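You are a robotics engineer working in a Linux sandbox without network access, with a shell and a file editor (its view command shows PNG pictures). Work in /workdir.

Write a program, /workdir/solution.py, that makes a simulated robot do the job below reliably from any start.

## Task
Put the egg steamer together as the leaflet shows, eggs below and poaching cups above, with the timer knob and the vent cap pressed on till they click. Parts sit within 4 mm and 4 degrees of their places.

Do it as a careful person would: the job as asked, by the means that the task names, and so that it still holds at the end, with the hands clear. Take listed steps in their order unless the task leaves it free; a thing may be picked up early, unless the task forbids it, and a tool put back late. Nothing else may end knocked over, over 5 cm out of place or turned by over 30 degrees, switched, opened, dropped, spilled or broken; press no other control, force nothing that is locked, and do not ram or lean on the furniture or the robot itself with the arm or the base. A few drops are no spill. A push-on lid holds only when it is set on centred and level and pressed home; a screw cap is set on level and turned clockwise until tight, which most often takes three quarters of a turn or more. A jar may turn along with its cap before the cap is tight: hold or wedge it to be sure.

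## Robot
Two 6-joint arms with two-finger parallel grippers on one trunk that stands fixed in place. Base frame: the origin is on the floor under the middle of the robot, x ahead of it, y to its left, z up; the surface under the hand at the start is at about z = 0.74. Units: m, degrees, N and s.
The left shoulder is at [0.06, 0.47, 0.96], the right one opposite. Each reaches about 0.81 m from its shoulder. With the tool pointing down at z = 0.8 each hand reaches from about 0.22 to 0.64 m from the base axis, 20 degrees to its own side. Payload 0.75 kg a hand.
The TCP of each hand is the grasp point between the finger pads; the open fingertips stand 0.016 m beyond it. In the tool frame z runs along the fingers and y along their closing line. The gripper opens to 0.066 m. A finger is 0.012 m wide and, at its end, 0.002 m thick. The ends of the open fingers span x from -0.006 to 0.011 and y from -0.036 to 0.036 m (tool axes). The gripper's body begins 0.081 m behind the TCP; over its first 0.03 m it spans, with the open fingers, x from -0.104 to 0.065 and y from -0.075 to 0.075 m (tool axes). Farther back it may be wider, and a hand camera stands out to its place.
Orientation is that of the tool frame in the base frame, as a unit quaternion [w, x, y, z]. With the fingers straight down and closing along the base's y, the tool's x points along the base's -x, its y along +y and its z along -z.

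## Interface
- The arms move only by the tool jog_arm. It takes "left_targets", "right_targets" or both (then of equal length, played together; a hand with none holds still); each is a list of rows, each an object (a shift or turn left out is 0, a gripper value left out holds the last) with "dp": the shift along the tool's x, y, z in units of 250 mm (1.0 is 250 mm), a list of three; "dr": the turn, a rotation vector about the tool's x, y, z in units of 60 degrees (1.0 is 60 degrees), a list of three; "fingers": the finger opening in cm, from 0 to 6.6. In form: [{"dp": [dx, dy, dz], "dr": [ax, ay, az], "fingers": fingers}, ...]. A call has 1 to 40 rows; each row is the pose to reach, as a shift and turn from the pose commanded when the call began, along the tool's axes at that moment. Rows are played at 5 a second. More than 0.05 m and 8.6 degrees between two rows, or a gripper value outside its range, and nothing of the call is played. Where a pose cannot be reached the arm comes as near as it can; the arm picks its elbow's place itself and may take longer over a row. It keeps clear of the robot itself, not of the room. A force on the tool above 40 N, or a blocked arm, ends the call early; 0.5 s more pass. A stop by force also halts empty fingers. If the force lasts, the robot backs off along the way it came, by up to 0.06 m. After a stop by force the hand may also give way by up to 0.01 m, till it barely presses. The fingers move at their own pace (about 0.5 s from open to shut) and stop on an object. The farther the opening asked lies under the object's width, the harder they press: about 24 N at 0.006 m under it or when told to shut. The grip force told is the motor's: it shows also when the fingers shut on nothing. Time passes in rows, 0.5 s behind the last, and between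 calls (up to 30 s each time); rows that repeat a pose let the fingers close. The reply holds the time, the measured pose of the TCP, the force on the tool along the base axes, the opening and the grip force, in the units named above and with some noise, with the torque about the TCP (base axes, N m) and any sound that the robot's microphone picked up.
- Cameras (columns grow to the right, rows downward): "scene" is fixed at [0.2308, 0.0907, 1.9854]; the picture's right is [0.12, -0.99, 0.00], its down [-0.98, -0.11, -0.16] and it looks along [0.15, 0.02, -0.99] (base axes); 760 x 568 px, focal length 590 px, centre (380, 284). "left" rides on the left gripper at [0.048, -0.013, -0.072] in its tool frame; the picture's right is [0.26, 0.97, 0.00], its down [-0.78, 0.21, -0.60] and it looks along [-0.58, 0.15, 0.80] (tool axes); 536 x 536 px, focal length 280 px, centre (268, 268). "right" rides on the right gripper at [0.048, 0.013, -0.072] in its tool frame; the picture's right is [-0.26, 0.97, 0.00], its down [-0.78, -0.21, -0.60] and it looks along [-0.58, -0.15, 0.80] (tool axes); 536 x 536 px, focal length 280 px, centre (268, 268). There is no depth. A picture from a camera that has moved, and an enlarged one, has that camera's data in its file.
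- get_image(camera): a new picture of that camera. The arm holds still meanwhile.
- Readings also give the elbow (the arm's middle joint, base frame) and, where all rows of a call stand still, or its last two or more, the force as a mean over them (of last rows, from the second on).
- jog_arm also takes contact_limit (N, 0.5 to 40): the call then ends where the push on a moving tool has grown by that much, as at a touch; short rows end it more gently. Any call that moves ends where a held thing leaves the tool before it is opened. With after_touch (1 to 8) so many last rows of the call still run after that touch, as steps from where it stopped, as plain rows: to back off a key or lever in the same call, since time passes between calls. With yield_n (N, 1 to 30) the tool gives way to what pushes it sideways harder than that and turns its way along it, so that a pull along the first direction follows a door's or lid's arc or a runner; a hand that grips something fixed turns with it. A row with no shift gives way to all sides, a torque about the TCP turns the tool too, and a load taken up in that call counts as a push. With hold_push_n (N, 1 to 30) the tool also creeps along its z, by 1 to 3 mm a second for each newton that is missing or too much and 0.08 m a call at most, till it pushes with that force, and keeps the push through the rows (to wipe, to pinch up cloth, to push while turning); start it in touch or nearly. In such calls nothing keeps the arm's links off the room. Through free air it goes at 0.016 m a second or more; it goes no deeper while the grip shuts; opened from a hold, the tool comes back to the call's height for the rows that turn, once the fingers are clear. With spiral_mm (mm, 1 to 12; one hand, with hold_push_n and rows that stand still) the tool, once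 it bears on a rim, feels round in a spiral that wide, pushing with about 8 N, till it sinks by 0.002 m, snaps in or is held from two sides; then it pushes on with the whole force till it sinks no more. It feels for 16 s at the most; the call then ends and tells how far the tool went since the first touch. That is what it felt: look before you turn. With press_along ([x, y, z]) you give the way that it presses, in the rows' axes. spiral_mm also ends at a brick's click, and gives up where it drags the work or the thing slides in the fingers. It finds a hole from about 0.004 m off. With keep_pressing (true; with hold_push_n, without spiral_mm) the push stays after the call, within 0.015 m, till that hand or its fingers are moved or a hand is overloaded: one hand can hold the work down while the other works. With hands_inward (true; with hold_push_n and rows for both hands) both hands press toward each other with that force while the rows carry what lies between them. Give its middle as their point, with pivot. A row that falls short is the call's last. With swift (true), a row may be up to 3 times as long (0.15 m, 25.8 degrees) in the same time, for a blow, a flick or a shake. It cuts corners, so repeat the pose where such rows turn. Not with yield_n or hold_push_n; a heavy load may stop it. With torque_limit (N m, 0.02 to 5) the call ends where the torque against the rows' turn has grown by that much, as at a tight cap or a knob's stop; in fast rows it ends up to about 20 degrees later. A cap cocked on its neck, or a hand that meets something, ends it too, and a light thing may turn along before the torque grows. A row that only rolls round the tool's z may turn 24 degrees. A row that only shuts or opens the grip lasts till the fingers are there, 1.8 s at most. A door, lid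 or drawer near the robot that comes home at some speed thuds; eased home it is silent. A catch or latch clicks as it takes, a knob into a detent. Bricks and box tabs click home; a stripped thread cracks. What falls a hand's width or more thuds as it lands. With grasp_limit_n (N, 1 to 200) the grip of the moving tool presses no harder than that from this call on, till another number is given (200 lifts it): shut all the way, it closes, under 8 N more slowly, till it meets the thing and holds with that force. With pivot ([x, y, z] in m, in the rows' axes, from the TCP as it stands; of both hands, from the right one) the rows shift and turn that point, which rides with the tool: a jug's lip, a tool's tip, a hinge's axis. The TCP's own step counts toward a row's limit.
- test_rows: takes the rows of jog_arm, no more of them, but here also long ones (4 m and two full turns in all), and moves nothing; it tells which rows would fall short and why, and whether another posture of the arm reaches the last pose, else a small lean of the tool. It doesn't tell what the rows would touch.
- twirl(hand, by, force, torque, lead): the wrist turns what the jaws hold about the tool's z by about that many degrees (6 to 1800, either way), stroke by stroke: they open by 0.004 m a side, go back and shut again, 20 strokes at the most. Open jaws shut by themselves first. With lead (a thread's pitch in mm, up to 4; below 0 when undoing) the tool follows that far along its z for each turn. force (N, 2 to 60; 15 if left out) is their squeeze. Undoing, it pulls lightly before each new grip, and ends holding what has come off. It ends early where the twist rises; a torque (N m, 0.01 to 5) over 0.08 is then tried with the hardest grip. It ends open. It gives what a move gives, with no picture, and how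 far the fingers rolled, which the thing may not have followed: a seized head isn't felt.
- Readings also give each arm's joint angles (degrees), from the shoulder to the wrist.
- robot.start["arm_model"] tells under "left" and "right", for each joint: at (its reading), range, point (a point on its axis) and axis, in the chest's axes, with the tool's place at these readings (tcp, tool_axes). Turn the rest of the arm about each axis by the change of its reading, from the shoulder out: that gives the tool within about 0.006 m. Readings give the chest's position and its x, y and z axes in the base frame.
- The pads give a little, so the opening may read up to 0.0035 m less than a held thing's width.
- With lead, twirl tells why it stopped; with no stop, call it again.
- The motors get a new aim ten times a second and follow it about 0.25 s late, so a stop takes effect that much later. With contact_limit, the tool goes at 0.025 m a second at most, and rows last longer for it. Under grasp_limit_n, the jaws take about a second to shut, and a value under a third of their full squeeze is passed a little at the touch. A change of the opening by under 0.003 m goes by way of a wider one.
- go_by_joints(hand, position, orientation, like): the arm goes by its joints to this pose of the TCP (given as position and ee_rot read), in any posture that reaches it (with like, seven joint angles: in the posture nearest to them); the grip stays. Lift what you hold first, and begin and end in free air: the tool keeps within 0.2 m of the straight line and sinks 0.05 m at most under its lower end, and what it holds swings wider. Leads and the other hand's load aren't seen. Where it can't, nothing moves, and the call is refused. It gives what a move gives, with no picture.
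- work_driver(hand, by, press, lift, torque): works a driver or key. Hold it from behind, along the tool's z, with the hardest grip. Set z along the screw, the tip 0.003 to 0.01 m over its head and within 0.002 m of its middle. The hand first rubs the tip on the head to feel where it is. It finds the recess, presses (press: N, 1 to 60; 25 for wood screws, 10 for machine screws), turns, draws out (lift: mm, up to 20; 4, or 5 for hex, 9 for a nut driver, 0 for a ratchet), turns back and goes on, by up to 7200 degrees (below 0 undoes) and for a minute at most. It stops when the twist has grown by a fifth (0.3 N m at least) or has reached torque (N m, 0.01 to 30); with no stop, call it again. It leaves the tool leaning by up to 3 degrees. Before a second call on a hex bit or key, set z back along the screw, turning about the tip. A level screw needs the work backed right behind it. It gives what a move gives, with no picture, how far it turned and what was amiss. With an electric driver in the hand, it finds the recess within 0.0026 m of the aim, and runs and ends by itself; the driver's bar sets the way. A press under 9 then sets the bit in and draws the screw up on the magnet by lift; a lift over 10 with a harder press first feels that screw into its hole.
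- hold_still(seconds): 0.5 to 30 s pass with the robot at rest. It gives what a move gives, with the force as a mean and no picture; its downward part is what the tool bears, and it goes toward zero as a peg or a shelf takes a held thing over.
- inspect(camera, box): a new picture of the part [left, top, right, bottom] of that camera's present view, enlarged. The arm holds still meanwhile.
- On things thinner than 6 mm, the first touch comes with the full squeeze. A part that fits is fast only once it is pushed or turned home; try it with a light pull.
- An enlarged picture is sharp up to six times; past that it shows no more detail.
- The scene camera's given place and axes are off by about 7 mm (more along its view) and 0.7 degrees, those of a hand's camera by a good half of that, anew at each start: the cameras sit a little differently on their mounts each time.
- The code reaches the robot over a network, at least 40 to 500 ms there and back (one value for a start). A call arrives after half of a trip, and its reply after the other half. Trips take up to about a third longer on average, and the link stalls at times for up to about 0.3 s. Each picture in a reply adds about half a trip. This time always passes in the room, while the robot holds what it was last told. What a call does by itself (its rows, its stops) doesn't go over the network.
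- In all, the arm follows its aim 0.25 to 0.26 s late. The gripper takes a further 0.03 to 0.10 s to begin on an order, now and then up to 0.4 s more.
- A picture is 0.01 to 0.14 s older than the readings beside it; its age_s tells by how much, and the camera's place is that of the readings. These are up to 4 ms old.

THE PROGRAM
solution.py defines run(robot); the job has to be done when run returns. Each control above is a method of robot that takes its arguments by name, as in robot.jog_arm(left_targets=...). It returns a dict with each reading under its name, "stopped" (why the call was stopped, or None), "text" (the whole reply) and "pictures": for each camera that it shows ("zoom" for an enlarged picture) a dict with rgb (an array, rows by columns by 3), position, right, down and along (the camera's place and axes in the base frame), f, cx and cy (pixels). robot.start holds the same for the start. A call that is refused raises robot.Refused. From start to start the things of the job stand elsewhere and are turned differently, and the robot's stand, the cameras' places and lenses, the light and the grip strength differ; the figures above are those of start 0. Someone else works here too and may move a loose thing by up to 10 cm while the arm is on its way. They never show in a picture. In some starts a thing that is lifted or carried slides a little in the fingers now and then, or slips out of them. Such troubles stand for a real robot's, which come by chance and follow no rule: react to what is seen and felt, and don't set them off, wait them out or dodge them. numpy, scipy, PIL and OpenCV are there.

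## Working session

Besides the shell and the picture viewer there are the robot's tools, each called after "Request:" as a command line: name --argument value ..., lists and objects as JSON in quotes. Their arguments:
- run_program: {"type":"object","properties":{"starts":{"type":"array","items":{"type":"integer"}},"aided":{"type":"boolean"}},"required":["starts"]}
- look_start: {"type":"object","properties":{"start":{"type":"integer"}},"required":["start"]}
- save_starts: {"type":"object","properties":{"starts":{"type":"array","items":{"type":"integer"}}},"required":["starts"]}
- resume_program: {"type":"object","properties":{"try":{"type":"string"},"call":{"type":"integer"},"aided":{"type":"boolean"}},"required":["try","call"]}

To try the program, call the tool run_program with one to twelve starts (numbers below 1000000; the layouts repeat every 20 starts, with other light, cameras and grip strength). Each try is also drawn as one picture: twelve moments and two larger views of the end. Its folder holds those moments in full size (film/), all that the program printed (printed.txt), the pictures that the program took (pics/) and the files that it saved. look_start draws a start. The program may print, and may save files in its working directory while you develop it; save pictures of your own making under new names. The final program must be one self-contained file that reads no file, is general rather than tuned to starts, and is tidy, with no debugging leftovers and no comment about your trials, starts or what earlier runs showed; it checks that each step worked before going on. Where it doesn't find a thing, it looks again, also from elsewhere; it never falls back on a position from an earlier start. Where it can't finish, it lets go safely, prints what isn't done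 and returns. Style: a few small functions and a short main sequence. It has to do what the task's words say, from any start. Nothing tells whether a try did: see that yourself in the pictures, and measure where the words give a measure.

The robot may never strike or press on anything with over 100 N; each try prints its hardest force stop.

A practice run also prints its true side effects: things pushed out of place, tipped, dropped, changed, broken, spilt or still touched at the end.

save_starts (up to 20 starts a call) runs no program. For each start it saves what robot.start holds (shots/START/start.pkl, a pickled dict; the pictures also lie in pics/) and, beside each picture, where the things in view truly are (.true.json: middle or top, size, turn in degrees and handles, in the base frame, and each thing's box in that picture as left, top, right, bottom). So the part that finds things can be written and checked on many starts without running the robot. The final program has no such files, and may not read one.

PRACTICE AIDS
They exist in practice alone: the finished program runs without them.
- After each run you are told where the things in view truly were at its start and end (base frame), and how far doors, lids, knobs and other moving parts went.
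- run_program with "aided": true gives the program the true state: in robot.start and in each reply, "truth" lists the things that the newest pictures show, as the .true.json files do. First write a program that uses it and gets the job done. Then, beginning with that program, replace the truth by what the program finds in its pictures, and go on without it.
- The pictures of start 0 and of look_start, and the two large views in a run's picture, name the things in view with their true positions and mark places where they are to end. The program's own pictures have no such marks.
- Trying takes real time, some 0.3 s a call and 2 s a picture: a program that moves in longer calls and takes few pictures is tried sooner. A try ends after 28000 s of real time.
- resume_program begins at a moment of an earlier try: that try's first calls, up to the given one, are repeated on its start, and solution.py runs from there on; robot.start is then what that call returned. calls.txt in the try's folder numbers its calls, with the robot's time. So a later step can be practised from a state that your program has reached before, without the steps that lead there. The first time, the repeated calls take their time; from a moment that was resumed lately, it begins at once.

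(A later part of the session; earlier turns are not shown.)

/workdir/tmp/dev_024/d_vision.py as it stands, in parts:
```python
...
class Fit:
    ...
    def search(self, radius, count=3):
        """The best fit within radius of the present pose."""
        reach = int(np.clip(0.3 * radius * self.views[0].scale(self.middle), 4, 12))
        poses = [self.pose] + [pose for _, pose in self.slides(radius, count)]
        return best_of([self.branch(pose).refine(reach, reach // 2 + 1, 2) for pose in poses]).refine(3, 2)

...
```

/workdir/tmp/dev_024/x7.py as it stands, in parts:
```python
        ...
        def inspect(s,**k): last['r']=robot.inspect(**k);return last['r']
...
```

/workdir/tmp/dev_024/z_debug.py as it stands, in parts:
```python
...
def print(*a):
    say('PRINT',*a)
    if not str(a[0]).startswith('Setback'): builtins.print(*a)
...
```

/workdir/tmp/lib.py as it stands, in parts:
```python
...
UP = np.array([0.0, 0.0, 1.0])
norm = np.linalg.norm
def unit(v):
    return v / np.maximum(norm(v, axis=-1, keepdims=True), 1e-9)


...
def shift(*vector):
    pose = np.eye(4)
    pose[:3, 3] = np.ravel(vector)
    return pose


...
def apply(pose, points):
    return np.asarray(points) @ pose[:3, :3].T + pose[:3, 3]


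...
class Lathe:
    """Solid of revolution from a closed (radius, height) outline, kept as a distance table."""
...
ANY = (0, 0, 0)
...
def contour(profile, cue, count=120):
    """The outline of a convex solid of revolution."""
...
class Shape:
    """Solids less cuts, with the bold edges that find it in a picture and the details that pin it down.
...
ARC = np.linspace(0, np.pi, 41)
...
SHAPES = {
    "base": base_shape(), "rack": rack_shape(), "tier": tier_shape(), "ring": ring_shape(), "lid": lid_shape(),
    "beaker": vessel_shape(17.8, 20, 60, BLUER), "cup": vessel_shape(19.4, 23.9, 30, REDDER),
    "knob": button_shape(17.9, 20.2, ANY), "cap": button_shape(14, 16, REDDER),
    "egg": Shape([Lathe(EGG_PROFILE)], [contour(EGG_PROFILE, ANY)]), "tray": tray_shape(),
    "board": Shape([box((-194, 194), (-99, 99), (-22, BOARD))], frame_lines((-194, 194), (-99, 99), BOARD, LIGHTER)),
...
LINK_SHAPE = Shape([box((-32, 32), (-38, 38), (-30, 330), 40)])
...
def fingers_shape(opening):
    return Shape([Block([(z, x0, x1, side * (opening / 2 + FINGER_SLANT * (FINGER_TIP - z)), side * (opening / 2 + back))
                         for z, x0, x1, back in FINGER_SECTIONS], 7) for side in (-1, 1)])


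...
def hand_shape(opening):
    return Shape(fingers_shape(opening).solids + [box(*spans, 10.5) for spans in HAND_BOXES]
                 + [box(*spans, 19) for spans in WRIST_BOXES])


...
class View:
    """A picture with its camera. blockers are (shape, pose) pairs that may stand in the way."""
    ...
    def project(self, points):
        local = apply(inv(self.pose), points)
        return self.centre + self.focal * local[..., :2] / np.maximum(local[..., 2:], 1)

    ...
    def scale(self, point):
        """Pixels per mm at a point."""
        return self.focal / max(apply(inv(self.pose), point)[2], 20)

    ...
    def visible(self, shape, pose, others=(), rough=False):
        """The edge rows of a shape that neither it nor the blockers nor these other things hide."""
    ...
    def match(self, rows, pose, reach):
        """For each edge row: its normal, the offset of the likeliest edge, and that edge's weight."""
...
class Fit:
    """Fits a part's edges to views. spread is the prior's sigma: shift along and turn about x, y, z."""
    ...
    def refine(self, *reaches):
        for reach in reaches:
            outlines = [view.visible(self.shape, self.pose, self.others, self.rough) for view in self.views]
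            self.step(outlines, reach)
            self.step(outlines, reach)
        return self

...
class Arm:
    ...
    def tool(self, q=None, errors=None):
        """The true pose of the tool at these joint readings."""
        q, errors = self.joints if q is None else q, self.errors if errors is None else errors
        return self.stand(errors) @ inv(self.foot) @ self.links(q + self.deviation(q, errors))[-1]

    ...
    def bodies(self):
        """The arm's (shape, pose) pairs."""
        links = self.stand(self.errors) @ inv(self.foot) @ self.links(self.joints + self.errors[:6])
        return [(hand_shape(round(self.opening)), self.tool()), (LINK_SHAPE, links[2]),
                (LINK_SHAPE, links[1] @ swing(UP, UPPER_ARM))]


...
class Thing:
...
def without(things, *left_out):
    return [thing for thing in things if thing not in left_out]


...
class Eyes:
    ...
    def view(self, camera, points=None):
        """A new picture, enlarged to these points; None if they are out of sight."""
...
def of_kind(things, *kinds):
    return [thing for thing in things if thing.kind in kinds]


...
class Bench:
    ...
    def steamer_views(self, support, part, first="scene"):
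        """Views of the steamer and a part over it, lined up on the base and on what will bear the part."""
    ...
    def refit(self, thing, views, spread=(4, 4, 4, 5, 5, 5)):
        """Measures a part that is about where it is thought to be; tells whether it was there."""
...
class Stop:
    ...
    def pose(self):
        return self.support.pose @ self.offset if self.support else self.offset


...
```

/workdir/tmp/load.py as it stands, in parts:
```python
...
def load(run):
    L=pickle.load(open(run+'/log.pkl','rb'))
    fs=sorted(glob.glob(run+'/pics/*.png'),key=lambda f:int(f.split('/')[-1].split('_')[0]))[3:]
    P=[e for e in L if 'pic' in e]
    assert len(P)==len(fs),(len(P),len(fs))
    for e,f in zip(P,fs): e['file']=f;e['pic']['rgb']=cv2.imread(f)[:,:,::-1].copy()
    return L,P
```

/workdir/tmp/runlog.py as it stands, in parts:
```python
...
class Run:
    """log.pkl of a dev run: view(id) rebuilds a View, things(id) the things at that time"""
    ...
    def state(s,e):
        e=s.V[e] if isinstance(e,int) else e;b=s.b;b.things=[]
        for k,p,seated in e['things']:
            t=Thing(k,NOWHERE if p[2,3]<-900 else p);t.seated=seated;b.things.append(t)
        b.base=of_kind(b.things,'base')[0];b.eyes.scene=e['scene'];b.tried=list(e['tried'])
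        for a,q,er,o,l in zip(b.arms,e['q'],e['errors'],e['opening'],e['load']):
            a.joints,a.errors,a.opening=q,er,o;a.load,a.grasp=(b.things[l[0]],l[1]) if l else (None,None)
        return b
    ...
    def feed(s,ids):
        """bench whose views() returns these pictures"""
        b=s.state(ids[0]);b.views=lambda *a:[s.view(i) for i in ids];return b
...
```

View /workdir/tmp/m.png

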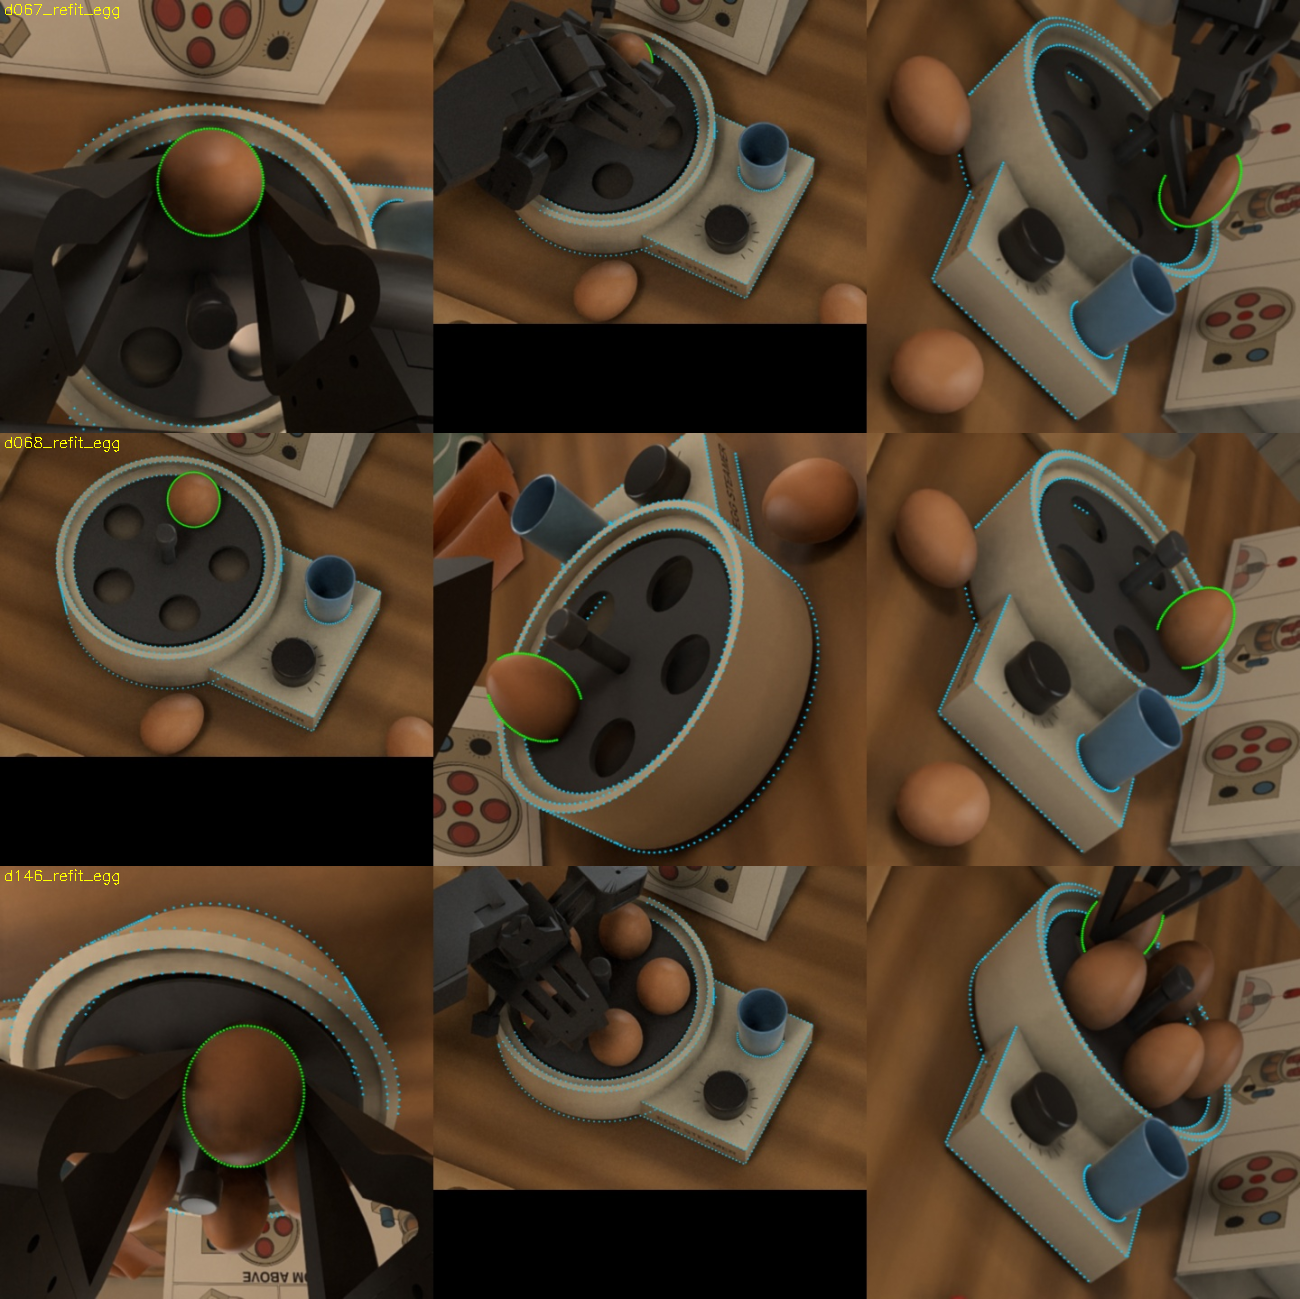

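```bash
cd /workdir/tmp; cat > e12.py <<'E'
import sys,re,glob,collections,pickle
rows=[]
for f in sorted(glob.glob('../runs/02[24]_start*/out.txt')):
    L=[re.sub(r'\[ +','[',re.sub(' +',' ',l.strip())) for l in open(f)];cur=None
    for l in L:
        if 'PLACE egg seat' in l: cur=dict(run=f.split('/')[2],t=l.split()[0],lean=int(re.search(r'lean (\d+)',l)[1]),hand=[],after=[],down=0)
        elif 'PLACE' in l or 'Setback' in l: cur=None
        elif cur:
            m=re.search(r'refit egg.*moved \[(.*?)\].*tilt ([\d.]+)/(\w+) \[(.*?)\]',l)
            if m and m[3]!='None': (cur['after'] if cur['down'] else cur['hand']).append((float(m[2]),int(m[3]),eval('['+m[4]+']'),[float(x) for x in m[1].split()]))
            if ' down ' in l: cur['down']=1
            if 'CHECK' in l:
                if cur['after'] and cur['hand']:
                    cur['res']=max(cur['after'],key=lambda a:a[3][3]**2+a[3][4]**2);rows.append(cur)
                cur=None
pickle.dump(rows,open('eggrows.pkl','wb'))
print(len(rows))
for k in range(7): print(k,sorted(r['res'][1] for r in rows if r['hand'][-1][1]==k))
for run in sorted({r['run'] for r in rows}): print(run,' '.join('%d>%d'%(r['hand'][-1][1],r['res'][1]) for r in rows if r['run']==run))
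E
python3 e12.py; cat runlog.py; cat ../dev/d_vision.py
```

```text
248
0 [0, 0, 0, 0, 0, 0, 0, 0, 0, 0, 0, 0, 0, 0, 0, 0, 0, 0, 0, 1, 1, 1, 1, 1, 1, 1, 1, 1, 1, 2, 2, 2, 3, 7, 10, 13]
1 [0, 0, 0, 0, 0, 0, 0, 0, 0, 0, 0, 0, 0, 0, 0, 0, 0, 0, 0, 0, 0, 0, 1, 1, 1, 1, 1, 1, 1, 1, 1, 1, 1, 1, 1, 1, 1, 1, 1, 1, 1, 1, 1, 1, 1, 1, 1, 1, 1, 1, 1, 1, 1, 1, 1, 1, 1, 1, 1, 1, 1, 1, 1, 1, 1, 1, 1, 1, 1, 1, 1, 1, 1, 1, 1, 1, 1, 1, 1, 1, 1, 1, 1, 1, 1, 1, 2, 2, 2, 2, 2, 3, 3, 3, 3, 4, 5, 5, 5, 8, 9, 9, 11, 11, 23]
2 [1, 1, 1, 1, 1, 1, 1, 1, 1, 1, 2, 2, 2, 2, 2, 2, 2, 2, 2, 2, 2, 2, 2, 2, 2, 2, 2, 2, 2, 2, 2, 2, 2, 2, 2, 2, 2, 3, 3, 3, 3, 3, 4, 4, 5, 5, 5, 5, 6, 6, 6, 7, 7, 7, 8, 9, 13, 19, 22]
3 [2, 2, 2, 2, 2, 2, 2, 2, 2, 2, 3, 3, 3, 3, 3, 3, 3, 3, 3, 3, 3, 4, 4, 4, 4, 4, 6, 6, 6, 7, 7, 7, 7, 7, 8, 8, 8, 9, 9, 9]
4 [3, 4, 4, 4, 8]
5 [5, 5]
6 [8]
022_start41 2>2 0>2 3>6 0>0 1>2 1>1 0>13 0>1 2>2 3>3 1>1 1>2 3>3 2>2 1>1 1>9 0>0 2>2 2>1 3>3
022_start42 1>1 2>2 1>1 1>1 2>6 1>1
022_start43 3>2 1>4 2>2 0>2 1>1 2>5 0>0 2>3 2>2
022_start46 1>1 1>1 1>1 1>1 1>1
022_start50 2>1 0>0 1>1 1>1 2>2 1>0 2>2
022_start51 1>1 1>1 0>1 2>5 1>1 2>9 1>1 2>2 0>2 1>3 2>2 4>8 2>7
022_start52 5>5 1>0 2>2 2>2 2>2 3>2 1>8 2>2 3>2
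022_start53 4>4 2>4 2>1 2>5 1>0 2>1 1>1 2>3 2>2
022_start55 0>0 1>1 6>8 2>3 1>1 2>13 2>2 3>2 1>1 1>1
022_start56 1>1 0>0 1>1 1>0 1>0 0>0 1>5 3>7 1>0 1>0 2>2 1>1
022_start57 4>4 2>2 2>1 1>1 3>4 3>2 1>5 3>9 1>1 2>7 2>2 1>1 3>6 1>1 1>1
022_start59 3>3 0>10 4>4 0>1 0>1 3>9 1>1 1>0 3>4 1>1
024_start60 0>1 3>3 1>1 1>11 3>8 1>2 3>4 0>0 0>0 0>0 1>1 3>7 3>8 2>2 1>3 1>9 3>6 1>1 3>2 2>4 2>19 0>3 3>7 3>8 0>0 1>0 1>0 1>0 2>3 3>4 1>0 2>3 4>3 1>1
024_start61 3>2 1>11 0>7 1>1 0>1 1>1 0>1 3>3 1>1
024_start64 1>1 1>0 1>1 3>3 0>0 2>6 1>0
024_start65 1>1 1>2 1>1 1>1 1>1
024_start67 2>6 2>1 3>2 0>0 2>2 2>2 0>1 2>8 2>5 0>1 3>3 1>0 2>2
024_start68 3>3 0>0 0>0 1>1 0>0 1>1
024_start69 1>0 1>0 0>0 1>1 1>1
024_start70 1>1 1>1 1>1 1>1 2>2
024_start73 1>1 0>0 2>1 2>2 3>9 3>7 2>1
024_start74 1>0 5>5 1>23 2>22 1>1 1>0 1>5 3>2 1>3 1>0 3>2 1>1 3>3 3>4 1>1 1>1 1>2 2>7 2>1
024_start76 0>1 0>0 2>1 1>0 1>3 1>0
024_start78 1>1 1>1 3>3 1>1 1>1 3>7 2>2
from data import *
class Run:
    """log.pkl of a dev run: view(id) rebuilds a View, things(id) the things at that time"""
    def __init__(s,name):
        s.dir='/workdir/runs/'+name;s.L=[]
        with open(s.dir+'/log.pkl','rb') as f:
            try:
                while 1: s.L.append(pickle.load(f))
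            except EOFError: pass
        s.start=s.L[0]['start'];s.V={e['id']:e for e in s.L if e['what']=='view'};s.picks=[e for e in s.L if e['what']=='pick']
        s.files=sorted(glob.glob(s.dir+'/pics/*.png'),key=lambda f:int(f.split('/')[-1].split('_')[0]))[3:]
        s.b=Bench(s)
    def state(s,e):
        e=s.V[e] if isinstance(e,int) else e;b=s.b;b.things=[]
        for k,p,seated in e['things']:
            t=Thing(k,NOWHERE if p[2,3]<-900 else p);t.seated=seated;b.things.append(t)
        b.base=of_kind(b.things,'base')[0];b.eyes.scene=e['scene'];b.tried=list(e['tried'])
        for a,q,er,o,l in zip(b.arms,e['q'],e['errors'],e['opening'],e['load']):
            a.joints,a.errors,a.opening=q,er,o;a.load,a.grasp=(b.things[l[0]],l[1]) if l else (None,None)
        return b
    def view(s,i):
        e=s.V[i];T=e['pose']
        v=View(dict(rgb=cv2.imread(s.files[i-1])[:,:,::-1],position=T[:3,3]/1000,right=T[:3,0],down=T[:3,1],along=T[:3,2],f=e['focal'],cx=e['centre'][0]+.5,cy=e['centre'][1]+.5))
        v.camera=e['camera'];v.slack=np.eye(3)*(0.3 if v.camera=='scene' else 2);v.id=i
        for a in s.b.arms: v.blockers+=[(fingers_shape(round(a.opening)),a.tool())] if a.side==v.camera else a.bodies()
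        return v
    def feed(s,ids):
        """bench whose views() returns these pictures"""
        b=s.state(ids[0]);b.views=lambda *a:[s.view(i) for i in ids];return b
def edge_offsets(v,shape,pose,others,reach=6):
    """median outward offset (mm) and mean strength of each edge"""
    out=[]
    for ed in [*shape.edges,*shape.details]:
        sh=Shape(shape.solids,[ed],cuts=shape.cuts,clear=shape.clear);rows=v.visible(sh,pose,others)
        if len(rows)<6: out.append('   -    ');continue
        n,o,w=v.match(rows,pose,reach);k=w>.3
        out.append('%5.1f/%2.0f'%(np.median(o[k])/v.scale(pose[:3,3]) if k.any() else 0,min(99,100*w.mean())))
    return ' '.join(out)
# ---------------------------------------------------------------- fitting shapes to pictures

class View:
    """A picture with its camera. blockers are (shape, pose) pairs that may stand in the way."""

    def __init__(self, picture):
        left, _, right = np.linalg.svd(np.c_[picture["right"], picture["down"], picture["along"]])
        self.told = shift(1000 * np.array(picture["position"]))
        self.told[:3, :3] = left @ right
        self.pose = self.told
        self.focal = picture["f"]
        self.centre = np.array([picture["cx"], picture["cy"]]) - 0.5
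        self.rgb = cv2.GaussianBlur(np.float32(picture["rgb"]), (0, 0), 0.8) + 8
        self.size = np.array(self.rgb.shape[1::-1])
        self.camera, self.blockers = None, []
        self.slack = np.eye(3) * 1e-4  # covariance of the camera's place

    def project(self, points):
        local = apply(inv(self.pose), points)
        return self.centre + self.focal * local[..., :2] / np.maximum(local[..., 2:], 1)

    def ray(self, pixel):
        return self.pose[:3, :3] @ np.r_[(pixel - self.centre) / self.focal, 1]

    def on_level(self, pixel, z):
        ray = self.ray(pixel)
        return self.pose[:3, 3] + ray * (z - self.pose[2, 3]) / ray[2]

    def scale(self, point):
        """Pixels per mm at a point."""
        return self.focal / max(apply(inv(self.pose), point)[2], 20)

    def across(self, point):
        """The matrix that keeps what lies across the line of sight to a point."""
        sight = unit(point - self.pose[:3, 3])
        return np.eye(3) - np.outer(sight, sight)

    def holds(self, pixels, border=3):
        return ((pixels > border) & (pixels < self.size - 1 - border)).all(-1)

    def colours(self, pixels):
        pixels = np.float32(pixels)
        return cv2.remap(self.rgb, pixels[..., 0], pixels[..., 1], cv2.INTER_LINEAR,
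                         borderMode=cv2.BORDER_REPLICATE)

    def visible(self, shape, pose, others=(), rough=False):
        """The edge rows of a shape that neither it nor the blockers nor these other things hide."""
        eye = apply(inv(pose), self.pose[:3, 3])
        rows = shape.outline(eye, rough)
        rows = rows[self.holds(self.project(apply(pose, rows[:, :3])))]
        rows = rows[~shape.hides(rows[:, :3], eye)]
        for other, place in self.blockers + [(thing.shape, thing.pose) for thing in others]:
            into = inv(place) @ pose
            start, end = apply(into, [shape.centre, eye]) - other.centre
            share = np.clip(start @ (start - end) / norm(start - end) ** 2, 0, 1)
            if not other.clear and norm(start + share * (end - start)) < shape.radius + other.radius:
                rows = rows[~other.hides(apply(into, rows[:, :3]), apply(into, eye), 1.0)]
        return rows

    def normals(self, rows, pose):
        """Pixels and outward picture normals of edge rows."""
        points = apply(pose, rows[:, :3])
        pixels = self.project(points)
        tangents = unit(self.project(points + 0.05 * rows[:, 3:6] @ pose[:3, :3].T) - pixels)
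        outward = self.project(points + 0.05 * rows[:, 6:9] @ pose[:3, :3].T) - pixels
        normals = tangents[:, ::-1] * [1, -1]
        return pixels, normals * np.where((normals * outward).sum(1) < 0, -1, 1)[:, None]

    def match(self, rows, pose, reach):
        """For each edge row: its normal, the offset of the likeliest edge, and that edge's weight."""
        pixels, normals = self.normals(rows, pose)
        stride = max(reach / 10, 1)
        steps = stride * np.arange(-min(reach, 10) - 3, min(reach, 10) + 4)
        probes = pixels[:, None] + normals[:, None] * steps[:, None]
        aside = normals[:, None, ::-1] * [1, -1]
        profile = sum(self.colours(probes + k * aside) for k in (-1.7, 0, 1.7)) / 3
        root, log = 10 * np.sqrt(profile), np.log(profile)
        slope = norm(root[:, 3:-1] - root[:, 1:-3], axis=2) / np.sqrt(stride)
        strength = edge_strength(slope, log[:, :-4] - log[:, 4:], rows[:, None, 9:12])
        before, here, after = slope[:, :-2], slope[:, 1:-1], slope[:, 2:]
        strength = np.where((here > before) & (here >= after), strength[:, 1:-1], 0)
        offsets = steps[3:-3] + 0.5 * stride * (before - after) / np.minimum(before - 2 * here + after, -1e-6)
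        best = np.arange(len(rows)), (strength * np.exp(-(steps[3:-3] / reach) ** 2)).argmax(1)
        return normals, np.clip(offsets[best], -reach - 1, reach + 1), strength[best]

    def jacobian(self, points, normals, pivot):
        """Motion along the normals for a shift and a turn (about pivot) of the points."""
        local = apply(inv(self.pose), points)
        pull = np.c_[normals, -(normals * local[:, :2]).sum(1) / local[:, 2]] * self.focal / local[:, 2:]
        pull = pull @ self.pose[:3, :3].T
        return np.c_[pull, np.radians(np.cross(points - pivot, pull))]


def edge_strength(slope, step, cue):
    agrees = np.where(np.any(cue, axis=-1), np.clip((step * cue).sum(-1), 0, 1), 1)
    return agrees * slope ** 2 / (slope ** 2 + 16)


def moved(pose, twist, pivot):
    return shift(pivot + twist[:3]) @ turn(twist[3:]) @ shift(-pivot) @ pose


class Fit:
    """Fits a part's edges to views. spread is the prior's sigma: shift along and turn about x, y, z."""

    def __init__(self, kind, pose, views, spread, others=()):
        self.kind, self.shape, self.views, self.others = kind, SHAPES[kind], views, others
        self.pose = self.prior = pose
        self.spread = np.array(spread, float)
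        self.rough = False
        self.drifts = np.zeros((len(views), 3))
        self.scores = np.zeros(len(views))
        self.counts = np.zeros(len(views))
        self.drift_weights = np.zeros((len(views), 3, 3))

    @property
    def middle(self):
        return apply(self.pose, [0, 0, MIDDLE[self.kind]])

    @property
    def score(self):
        return np.average(self.scores, weights=self.counts + 1e-6)

    def departure(self):
        before = apply(self.prior, [0, 0, MIDDLE[self.kind]])
        return np.r_[self.middle - before, to_twist(self.pose @ inv(self.prior))[3:]]

    def step(self, outlines, reach):
        """One Gauss-Newton step for the pose and for each view's drift.

        A drift along the line of sight stands for an error in the part's apparent size.
        """
        firmness = (reach / 2) ** 3 if len(self.views) > 1 else 1e6
        blocks = [np.diag(1 / self.spread ** 2)]
        for view in self.views:
            across, depth_doubt = view.across(self.middle), 0.4 * view.focal / view.scale(self.middle) / self.shape.radius
            blocks.append(firmness * across @ np.linalg.inv(view.slack) @ across
                          + (reach / 2) ** 3 * (np.eye(3) - across) / depth_doubt ** 2)
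        normal = block_diag(*blocks)
        pull = -normal @ np.r_[self.departure(), self.drifts.ravel()]
        for i, (view, rows) in enumerate(zip(self.views, outlines)):
            slots = np.r_[0:6, 6 + 3 * i:9 + 3 * i]
            self.counts[i], self.scores[i] = len(rows), 0
            if len(rows) >= 8:
                pose = shift(self.drifts[i]) @ self.pose
                normals, offsets, strength = view.match(rows, pose, reach)
                noise = np.hypot(0.5, 0.1 * view.scale(self.middle))
                self.scores[i] = np.sum(strength * np.exp(-0.5 * (offsets / max(noise, 0.2 * reach)) ** 2)) / (len(rows) + 10)
                weights = strength / (1 + (offsets / max(0.7 * reach - 0.6, 1.5 * noise)) ** 2) ** 2 / noise ** 2
                rates = view.jacobian(apply(pose, rows[:, :3]), normals, self.middle)
                rates = np.c_[rates, rates[:, :3]]
                normal[np.ix_(slots, slots)] += rates.T @ (rates * weights[:, None])
                pull[slots] += rates.T @ (weights * offsets)
            self.drift_weights[i] = normal[np.ix_(slots[6:], slots[6:])]
        normal[:6, :6] += 0.004 * np.eye(6)
        if self.rough or self.kind not in SYMMETRY:
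            normal[3:6, 3:6] += 1e4 * np.outer(self.pose[:3, 2], self.pose[:3, 2])
        change = np.linalg.solve(normal, pull)
        self.pose = moved(self.pose, change[:6], self.middle)
        self.drifts += change[6:].reshape(-1, 3)

    def refine(self, *reaches):
        for reach in reaches:
            outlines = [view.visible(self.shape, self.pose, self.others, self.rough) for view in self.views]
            self.step(outlines, reach)
            self.step(outlines, reach)
        return self

    def branch(self, pose, rough=None):
        other = Fit(self.kind, self.prior, self.views, self.spread, self.others)
        other.pose, other.drifts = pose, self.drifts.copy()
        other.rough = self.rough if rough is None else rough
        return other

    def slides(self, radius, count):
        """The likeliest shifts across the first view, within radius: (score, pose) pairs."""
        view = self.views[0]
        rows = view.visible(self.shape, self.pose, self.others, self.rough)
        if len(rows) < 8:
            return [(0, self.pose)]
        rows = rows[::len(rows) // 110 + 1]
        pixels, normals = view.normals(rows, self.pose)
        pitch = max(1.5, radius * view.scale(self.middle) / 16)
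        axis = pitch * np.arange(-16, 17)
        axis = axis[np.abs(axis) < radius * view.scale(self.middle) + pitch]
        grid = np.stack(np.meshgrid(axis, axis), -1).reshape(-1, 1, 2)
        inner, outer = (view.colours(pixels + grid + s * (0.5 * pitch + 0.7) * normals) for s in (-1, 1))
        slope = 10 * norm(np.sqrt(inner) - np.sqrt(outer), axis=2)
        votes = edge_strength(slope, np.log(inner / outer), rows[:, 9:12]).mean(1).reshape(len(axis), -1)
        votes = np.where(votes >= cv2.dilate(votes, np.ones((3, 3))), votes, 0).ravel()
        centre, found = view.project(self.middle), []
        for best in np.argsort(-votes)[:count]:
            offset = (view.ray(centre + grid[best, 0]) - view.ray(centre)) * view.focal / view.scale(self.middle)
            ray, weights = unit(view.ray(centre + grid[best, 0])), 1 / self.spread[:3] ** 2
            offset -= ray * ((weights * ray) @ offset) / ((weights * ray) @ ray)
            found.append((votes[best], shift(offset) @ self.pose))
        return found

    def search(self, radius, count=3):
        """The best fit within radius of the present pose."""
        reach = int(np.clip(0.3 * radius * self.views[0].scale(self.middle), 4, 12))
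        poses = [self.pose] + [pose for _, pose in self.slides(radius, count)]
        return best_of([self.branch(pose).refine(reach, reach // 2 + 1, 2) for pose in poses]).refine(3, 2)

    def shake(self, *jolts):
        """Leaves a false optimum, if this is one, by trying these turns about the part's own axes."""
        best, pivot = self, UP * MIDDLE[self.kind]
        for _ in range(3):
            tried = best_of([best.branch(best.pose @ moved(np.eye(4), np.r_[0, 0, 0, jolt] * sign, pivot)).refine(12, 6, 4, 2)
                             for jolt in jolts for sign in (-1, 1)])
            if tried.score < best.score + 0.01:
                break
            best = tried
        return best


def best_of(fits):
    return max(fits, key=lambda fit: fit.score)
```

```bash
cd /workdir/tmp; cat > e13.py <<'E'
# cache: views + states of in-hand egg samples and seated checks
from runlog import *
rows=pickle.load(open('eggrows.pkl','rb'));out=[];RR={}
for r in rows:
    R=RR.setdefault(r['run'],None) or Run(r['run']);RR={r['run']:R}
    est,true,ids,_=r['hand'][-1]
    b=R.state(ids[0]);arm=next(a for a in b.arms if a.load);k=b.things.index(arm.load)
    eye=R.V[ids[0]]['pose'][:3,3];mid=arm.load.middle;tool=arm.tool()
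    nxt=R.V[min(i for i in R.V if i>r['res'][2][-1])];after=nxt['things'][k][1]
    d=unit((eye-mid)*[1,1,0]);ang=np.degrees(np.arccos(unit(eye-mid)[2]))
    v=np.degrees(after[:3,2]);o=[e for e in ids if R.V[e]['camera'] not in('scene',arm.side)]
    out.append((r['run'][4:],ang,v@d,v@np.cross(UP,d),true,r['res'][1],est))
pickle.dump(out,open('e13.pkl','wb'))
q=[o for o in out if abs(o[4]-o[5])<=1]
A=np.array([o[1:] for o in q])
for lo in range(0,110,10):
    s=A[(A[:,0]>=lo)&(A[:,0]<lo+10)];al=np.array([o[4] for o in out if lo<=o[1]<lo+10])
    if len(s): print(lo,len(s),'toward %.1f+-%.1f side %.1f+-%.1f'%(s[:,1].mean(),s[:,1].std(),s[:,2].mean(),s[:,2].std()),'true rms %.1f n%d'%(np.sqrt((al**2).mean()),len(al)))
print([t for t in R.V[ids[1]]['truth'] if 'egg' in t['name']][1])
E
python3 e13.py
```

```text
0 20 toward -0.2+-1.7 side -0.0+-2.2 true rms 3.1 n26
10 23 toward 1.4+-1.0 side -0.0+-1.8 true rms 2.3 n27
20 14 toward 1.9+-0.7 side -0.1+-1.1 true rms 2.5 n31
30 17 toward 1.4+-0.9 side -0.4+-0.8 true rms 2.0 n19
40 27 toward 1.0+-1.1 side 0.2+-0.8 true rms 1.3 n30
50 28 toward 0.6+-0.7 side 0.3+-0.5 true rms 1.0 n37
60 21 toward 0.7+-0.8 side -0.1+-0.4 true rms 0.9 n27
70 24 toward 0.4+-1.1 side -0.0+-0.7 true rms 1.1 n27
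80 16 toward 0.3+-1.2 side 0.8+-1.1 true rms 1.6 n19
90 4 toward 0.2+-0.5 side 0.7+-0.3 true rms 1.1 n5
{'name': 'brown egg', 'centre': [0.597, 0.032, 0.815], 'size': [0.04, 0.042, 0.057], 'yaw': 8.0, 'tilt': 1, 'foot_top_z': [0.785, 0.844]}
```

```bash
cd /workdir/tmp; cat > e14.py <<'E'
# cache cropped views of in-hand eggs (last aim) and of the check after
from runlog import *
rows=pickle.load(open('eggrows.pkl','rb'));out=[];RR={};half=int(sys.argv[1])
rows=rows[:124] if half==0 else rows[124:]
def crop(v,mid):
    c=v.project(mid);r=36*v.scale(mid)+16;lo=np.maximum(c-r,0).astype(int);hi=np.minimum(c+r,v.size).astype(int)
    return dict(rgb=np.float16(v.rgb[lo[1]:hi[1],lo[0]:hi[0]]),centre=v.centre-lo,focal=v.focal,pose=v.pose,slack=v.slack,camera=v.camera)
def grab(R,ids,k):
    b=R.feed(ids);egg=b.things[k];V=b.steamer_views(of_kind(b.things,'rack')[0],egg);b.refit(egg,V)
    return dict(views=[crop(v,egg.middle) for v in V],pose=egg.pose,others=[(t.kind,t.pose) for t in without(b.things,egg)],
       arms=[(a.side,round(a.opening),[p for _,p in a.bodies()]) for a in b.arms])
for r in rows:
    R=RR.get(r['run']) or Run(r['run']);RR={r['run']:R}
    est,true,ids,_=r['hand'][-1]
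    b=R.state(ids[0]);arm=next(a for a in b.arms if a.load);k=b.things.index(arm.load)
    out.append(dict(run=r['run'],t=r['t'],true=true,res=r['res'][1],hand=grab(R,ids,k),after=grab(R,r['res'][2],k)))
pickle.dump(out,open('e14_%d.pkl'%half,'wb'))
E
cat ../dev/[a-w]_*.py > lib.py; export NOCAT=1 OMP_NUM_THREADS=1 OPENBLAS_NUM_THREADS=1; time (python3 e14.py 0 & python3 e14.py 1; wait); ls -la e14_*; sed -n 1,60p ../dev/g_sight.py
```

```text
-rw-r--r-- 1 agent agent 194792406 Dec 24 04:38 e14_0.pkl
-rw-r--r-- 1 agent agent 189199028 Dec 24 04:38 e14_1.pkl
# ---------------------------------------------------------------- the cameras

class Eyes:
    """Takes pictures and gives them the calibrated places of their cameras."""

    def __init__(self, robot, arms):
        self.robot, self.arms = robot, {arm.side: arm for arm in arms}
        self.whole = {name: View(picture) for name, picture in robot.start["pictures"].items()}
        self.scene = self.whole["scene"].told

    def place(self, camera):
        return self.scene if camera == "scene" else self.arms[camera].tool() @ self.arms[camera].lens()

    def view(self, camera, points=None):
        """A new picture, enlarged to these points; None if they are out of sight."""
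        whole, frame = self.whole[camera], None
        whole.pose = self.place(camera)
        if points is not None:
            pixels = whole.project(points)
            if whole.holds(pixels).mean() < 0.25:
                return None
            low, high = np.maximum(pixels.min(0), 0), np.minimum(pixels.max(0), whole.size)
            size = np.clip(high - low, whole.size.max() / 6, whole.size)
            corner = np.clip((low + high - size) / 2, 0, whole.size - size)
            frame = np.r_[corner, corner + size].round().astype(int).tolist() if (size < 0.85 * whole.size).any() else None
        reply = self.robot.inspect(camera=camera, box=frame) if frame else self.robot.get_image(camera=camera)
        view = View(reply["pictures"]["zoom" if frame else camera])
        view.camera, view.pose = camera, whole.pose
        view.slack = np.eye(3) * (0.3 if camera == "scene" else 2)
        for side, arm in self.arms.items():
            view.blockers += [(fingers_shape(round(arm.opening)), arm.tool())] if side == camera else arm.bodies()
        return view


def ball(centre, radius):
    return centre + np.vstack([circle(radius * np.cos(a), 8, radius * np.sin(a)) for a in (-1, 0, 1)])


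def base_misfits(arm, errors, sightings, base):
    """How far the base, as seen from each posture, lies from where it stands, in sigmas."""
    lens, misfits = arm.lens(errors), []
    centre = shift(35, 0, 50)
    for q, seen in sightings:
        expected = inv(arm.tool(q, errors) @ lens) @ base.pose @ centre
        sight = (seen @ centre)[:3, 3]
        miss = (sight - expected[:3, 3]) @ swing(UP, sight)[:3, :3]
        misfits += [miss / np.hypot(0.25, norm(sight) * np.array([0.0008, 0.0008, 0.002])),
                    to_twist(inv(expected) @ seen)[3:] / 0.12]
    return np.concatenate(misfits)


def slopes(function, x):
    value = function(x)
    return value, np.array([(function(x + 0.01 * step) - value) / 0.01 for step in np.eye(len(x))]).T


def solve_errors(arm, sightings, base):
    """Robust least squares for the arm's errors; returns each sighting's worst misfit."""
    for _ in range(3):
        misfits, rates = slopes(lambda errors: base_misfits(arm, errors, sightings, base), arm.errors)
real	6m8.511s
user	12m3.109s
sys	0m2.146s
```

```bash
cd /workdir/tmp; cat > e15.py <<'E'
from runlog import *
D=pickle.load(open('e14_0.pkl','rb'))+pickle.load(open('e14_1.pkl','rb'))
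def mk(g):
    V=[]
    for c in g['views']:
        v=View.__new__(View);v.__dict__.update(c);v.rgb=np.float32(c['rgb']);v.size=np.array(v.rgb.shape[1::-1]);v.blockers=[]
        for side,o,P in g['arms']: v.blockers+=[(fingers_shape(o),P[0])] if side==v.camera else list(zip((hand_shape(o),LINK_SHAPE,LINK_SHAPE),P))
        V.append(v)
    mid=apply(g['pose'],UP*28)
    return V,[t for k,p in g['others'] if norm((t:=Thing(k,p)).middle-mid)<150]
def setegg(r=21.2,a=.088,h=28.5,b=0):
    P=np.c_[r*np.sin(ARC)*(1+a*np.cos(ARC)+b*np.cos(ARC)**2),h*(1-np.cos(ARC))+28.5-h];SHAPES['egg']=Shape([Lathe(P)],[contour(P,ANY)])
def fit(g,sel=(0,1,2)):
    V,O=mk(g);return Fit('egg',g['pose'],[V[i] for i in sel if i<len(V)],(4,4,4,5,5,5),O).refine(4,3,2)
def ang(d): return np.degrees(np.arccos(unit(d['hand']['views'][0]['pose'][:3,3]-apply(d['hand']['pose'],UP*28))[2]))
if __name__=='__main__':
    # residuals by height on the egg, for own view and for the others
    for which in('hand','after'):
      res={}
      for d in D[::3]:
        f=fit(d[which])
        for i,v in enumerate(f.views):
            rows=v.visible(f.shape,f.pose,f.others)
            if len(rows)<10: continue
            n,o,w=v.match(rows,shift(f.drifts[i])@f.pose,3);s=v.scale(f.middle);key=('own' if i==0 and which=='hand' else 'scene' if v.camera=='scene' else 'side')
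            size=-21*(f.drifts[i]@unit(f.middle-v.pose[:3,3]))/norm(f.middle-v.pose[:3,3])
            res.setdefault(key,[]).append(np.c_[rows[:,2],o/s,w,0*w+size,0*w+s])
      for k,a in res.items():
        a=np.vstack(a);a=a[a[:,2]>.3]
        print(which,k,'scale %.1f size %.2f+-%.2f'%(a[:,4].mean(),a[:,3].mean(),a[:,3].std()),'rms %.2f'%a[:,1].std(),' '.join('%.2f'%np.mean(a[(a[:,0]>=z)&(a[:,0]<z+5),1]) for z in range(0,57,5)))
E
export NOCAT=1 OMP_NUM_THREADS=1 OPENBLAS_NUM_THREADS=1; time python3 e15.py 2>&1 | grep -v Warn
```

```text
  return _methods._mean(a, axis=axis, dtype=dtype,
  ret = ret.dtype.type(ret / rcount)
hand own scale 3.3 size -0.01+-0.10 rms 0.17 0.02 0.01 0.03 0.03 0.00 -0.07 -0.07 -0.03 0.02 0.05 0.02 -0.03
hand side scale 2.1 size 0.05+-0.13 rms 0.24 -0.08 0.03 0.04 0.10 0.14 0.04 -0.05 -0.03 0.00 0.04 -0.02 -0.07
hand scene scale 2.3 size 0.10+-0.10 rms 0.13 nan nan -0.01 -0.01 0.03 0.01 0.00 0.01 -0.00 0.22 nan nan
after scene scale 2.3 size 0.25+-0.05 rms 0.10 nan -0.03 -0.01 0.02 0.01 -0.06 -0.05 0.04 0.06 0.01 nan nan
after side scale 2.2 size 0.18+-0.08 rms 0.26 nan -0.32 -0.08 0.04 0.08 -0.00 0.03 0.05 0.10 0.10 -0.08 -0.26
real	0m11.472s
user	0m11.286s
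sys	0m0.207s
```

```bash
cd /workdir/tmp; cat > e16.py <<'E'
from e15 import *
import inspect,textwrap
SRC={n:textwrap.dedent(inspect.getsource(getattr(c,n))) for c,n in((View,'match'),(Fit,'step'),(View,'visible'))}
def patch(**subs):
    for c,n in((View,'match'),(Fit,'step'),(View,'visible')):
        s=SRC[n]
        for a,b in subs.get(n,[]): assert a in s,a;s=s.replace(a,b)
        ns={};exec(s,vars(lib),ns);setattr(c,n,ns[n])
A=np.array([ang(d) for d in D]);T=np.array([d['true'] for d in D]);RS=np.array([d['res'] for d in D]);quiet=abs(T-RS)<=1
def rms(x): return np.sqrt(np.mean(np.minimum(x**2,25)))
def score(name,fit=fit,after=True):
    H=np.degrees([fit(d['hand']).pose[:2,2] for d in D]);F=np.degrees([(fit(d['after']).pose if after else d['after']['pose'])[:2,2] for d in D])
    toward=np.array([unit((d['hand']['views'][0]['pose']-d['hand']['pose'])[:2,3]) for d in D])
    e=norm(H,axis=1)-T;v=norm(H-F,axis=1);bias=((F-H)*toward).sum(1)
    print('%-26s'%name,'hand mag',*['%.2f'%rms(e[m]) for m in(A<15,(A>=15)&(A<42),A>=42)],'vec',*['%.2f'%rms(v[m&quiet]) for m in(A<15,(A>=15)&(A<42),A>=42)],'bias',*['%.2f'%bias[m&quiet].mean() for m in((A>=15)&(A<42),A>=42)],'after mag %.2f'%rms((norm(F,axis=1)-RS)[quiet]),'mean',F[quiet].mean(0).round(2),flush=True)
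    return H,F
if __name__=='__main__':
    lin=dict(match=[('10 * np.sqrt(profile)','5 * profile / np.sqrt(profile.mean(1, keepdims=True))')])
    if sys.argv[1]=='0':
        score('now')
        for k in (dict(r=21.5),dict(r=20.9),dict(a=.1),dict(a=.076),dict(b=.02)): setegg(**k);score(str(k))
    else:
        patch(**lin);score('lin')
        for k in (dict(r=21.5),dict(a=.1),dict(b=.02)): setegg(**k);score('lin'+str(k))
        setegg();patch(visible=[('apply(into, eye), 1.0)','apply(into, eye), 3.0)')]);score('margin3')
        patch(step=[('np.hypot(0.5, 0.1 * view.scale(self.middle))','0.25 * view.scale(self.middle)')]);score('noise mm')
E
export NOCAT=1 OMP_NUM_THREADS=1 OPENBLAS_NUM_THREADS=1; time (python3 e16.py 0 >o1.txt & python3 e16.py 1 > o2.txt; wait); cat o1.txt o2.txt
```

```text
now                        hand mag 2.42 1.92 0.82 vec 2.76 2.44 1.56 bias 1.85 0.83 after mag 0.66 mean [-0.5 -0.2]
{'r': 21.5}                hand mag 2.32 1.51 1.00 vec 2.72 2.96 2.11 bias 2.50 1.42 after mag 0.59 mean [-0.3 -0.3]
{'r': 20.9}                hand mag 2.31 1.76 0.71 vec 2.92 2.09 1.67 bias 1.22 0.16 after mag 0.81 mean [-0.6 -0.2]
{'a': 0.1}                 hand mag 2.29 1.89 0.79 vec 2.84 2.25 1.59 bias 1.55 0.80 after mag 0.71 mean [-0.5 -0.3]
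{'a': 0.076}               hand mag 2.41 1.75 0.79 vec 2.68 2.69 1.65 bias 2.20 0.86 after mag 0.60 mean [-0.5 -0.2]
{'b': 0.02}                hand mag 2.44 1.89 0.82 vec 2.69 2.21 1.51 bias 1.55 0.69 after mag 0.69 mean [-0.6 -0.2]
lin                        hand mag 2.39 1.90 0.80 vec 2.76 2.40 1.40 bias 1.91 0.80 after mag 0.56 mean [-0.6 -0.1]
lin{'r': 21.5}             hand mag 2.26 1.53 1.08 vec 2.67 2.94 2.04 bias 2.54 1.42 after mag 0.50 mean [-0.4 -0.2]
lin{'a': 0.1}              hand mag 2.28 1.87 0.77 vec 2.85 2.18 1.40 bias 1.60 0.79 after mag 0.61 mean [-0.6 -0.1]
lin{'b': 0.02}             hand mag 2.46 1.85 0.78 vec 2.74 2.16 1.33 bias 1.59 0.67 after mag 0.60 mean [-0.7 -0.1]
margin3                    hand mag 2.44 1.89 0.76 vec 3.00 2.52 1.57 bias 1.94 0.89 after mag 0.68 mean [-0.5 -0.3]
noise mm                   hand mag 2.24 1.85 0.79 vec 2.47 2.30 1.52 bias 1.63 0.78 after mag 0.67 mean [-0.5 -0.3]
real	2m22.997s
user	4m42.157s
sys	0m0.555s
```

```bash
cd /workdir/tmp; cat > e17.py <<'E'
from e16 import *
def own(k): return [('np.hypot(0.5, 0.1 * view.scale(self.middle))','np.hypot(0.5, 0.1 * view.scale(self.middle))*(%s if norm(view.pose[:3,3]-self.middle)<130 else 1)'%k)]
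if sys.argv[1]=='0':
    patch(step=own(2));score('own/2',after=False)
    patch(step=own(4));score('own/4',after=False)
    patch(step=own(10));score('own/10',after=False)
else:
    setegg(r=21.0,a=.1,b=.02);score('21,.1,.02')
    patch(step=own(3));score('21,.1,.02 own/3')
E
export NOCAT=1 OMP_NUM_THREADS=1 OPENBLAS_NUM_THREADS=1; time (python3 e17.py 0 >o1.txt & python3 e17.py 1 > o2.txt; wait); cat o1.txt o2.txt
```

```text
own/2                      hand mag 1.92 1.69 0.77 vec 2.27 2.10 1.52 bias 1.35 0.73 after mag 0.65 mean [-0.5 -0.2]
own/4                      hand mag 1.35 1.34 0.77 vec 2.11 1.97 1.62 bias 0.88 0.64 after mag 0.65 mean [-0.5 -0.2]
own/10                     hand mag 1.36 1.24 1.07 vec 2.17 2.30 2.03 bias 0.66 0.56 after mag 0.65 mean [-0.5 -0.2]
21,.1,.02                  hand mag 2.34 1.51 0.75 vec 2.90 1.89 1.65 bias 0.78 0.18 after mag 0.83 mean [-0.7 -0.2]
21,.1,.02 own/3            hand mag 1.48 1.23 0.76 vec 2.62 1.91 1.87 bias 0.64 0.68 after mag 0.83 mean [-0.7 -0.2]
real	0m50.519s
user	1m25.994s
sys	0m0.387s
```

```bash
cd /workdir/tmp; cat > e17.py <<'E'
from e16 import *
def own(k,p): return [('np.hypot(0.5, 0.1 * view.scale(self.middle))','np.hypot(0.5, 0.1 * view.scale(self.middle))'),('/ noise ** 2\n','/ noise ** 2/(1+%s*abs(unit(view.pose[:3,3]-self.middle)@pose[:3,2])**%s)**2\n'%(k,p))]
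if sys.argv[1]=='0':
    patch(step=own(4,4));score('4,4')
    patch(step=own(7,4));score('7,4')
    setegg(a=.094,b=.01);patch(step=own(5,4));score('5,4 .094 .01')
else:
    setegg(r=21.1,a=.1,b=.02);patch(step=own(5,4));score('21.1,.1,.02')
    setegg(r=21.2,a=.088,b=.03);patch(step=own(5,4));score('b.03')
    setegg(r=21.2,a=.094,b=.02);patch(step=own(5,4),match=[('10 * np.sqrt(profile)','5 * profile / np.sqrt(profile.mean(1, keepdims=True))')]);score('lin')
E
export NOCAT=1 OMP_NUM_THREADS=1 OPENBLAS_NUM_THREADS=1; time (python3 e17.py 0 >o1.txt & python3 e17.py 1 > o2.txt; wait); cat o1.txt o2.txt
```

```text
4,4                        hand mag 1.26 1.37 0.82 vec 2.25 2.22 1.79 bias 0.91 0.95 after mag 0.89 mean [-0.7 -0.1]
7,4                        hand mag 1.27 1.30 0.82 vec 2.16 2.15 1.75 bias 0.70 0.87 after mag 0.88 mean [-0.7 -0.2]
5,4 .094 .01               hand mag 1.33 1.29 0.83 vec 2.43 2.20 1.81 bias 0.76 0.87 after mag 0.97 mean [-0.8 -0.1]
21.1,.1,.02                hand mag 1.63 1.18 0.71 vec 2.90 2.27 1.95 bias 0.64 0.63 after mag 1.10 mean [-0.8 -0.1]
b.03                       hand mag 1.37 1.16 0.82 vec 2.29 2.09 1.78 bias 0.62 0.66 after mag 0.99 mean [-0.8 -0. ]
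lin                        hand mag 1.31 1.12 0.74 vec 2.24 1.98 1.54 bias 0.74 0.70 after mag 0.89 mean [-0.8  0. ]
real	1m15.936s
user	2m28.901s
sys	0m0.418s
```

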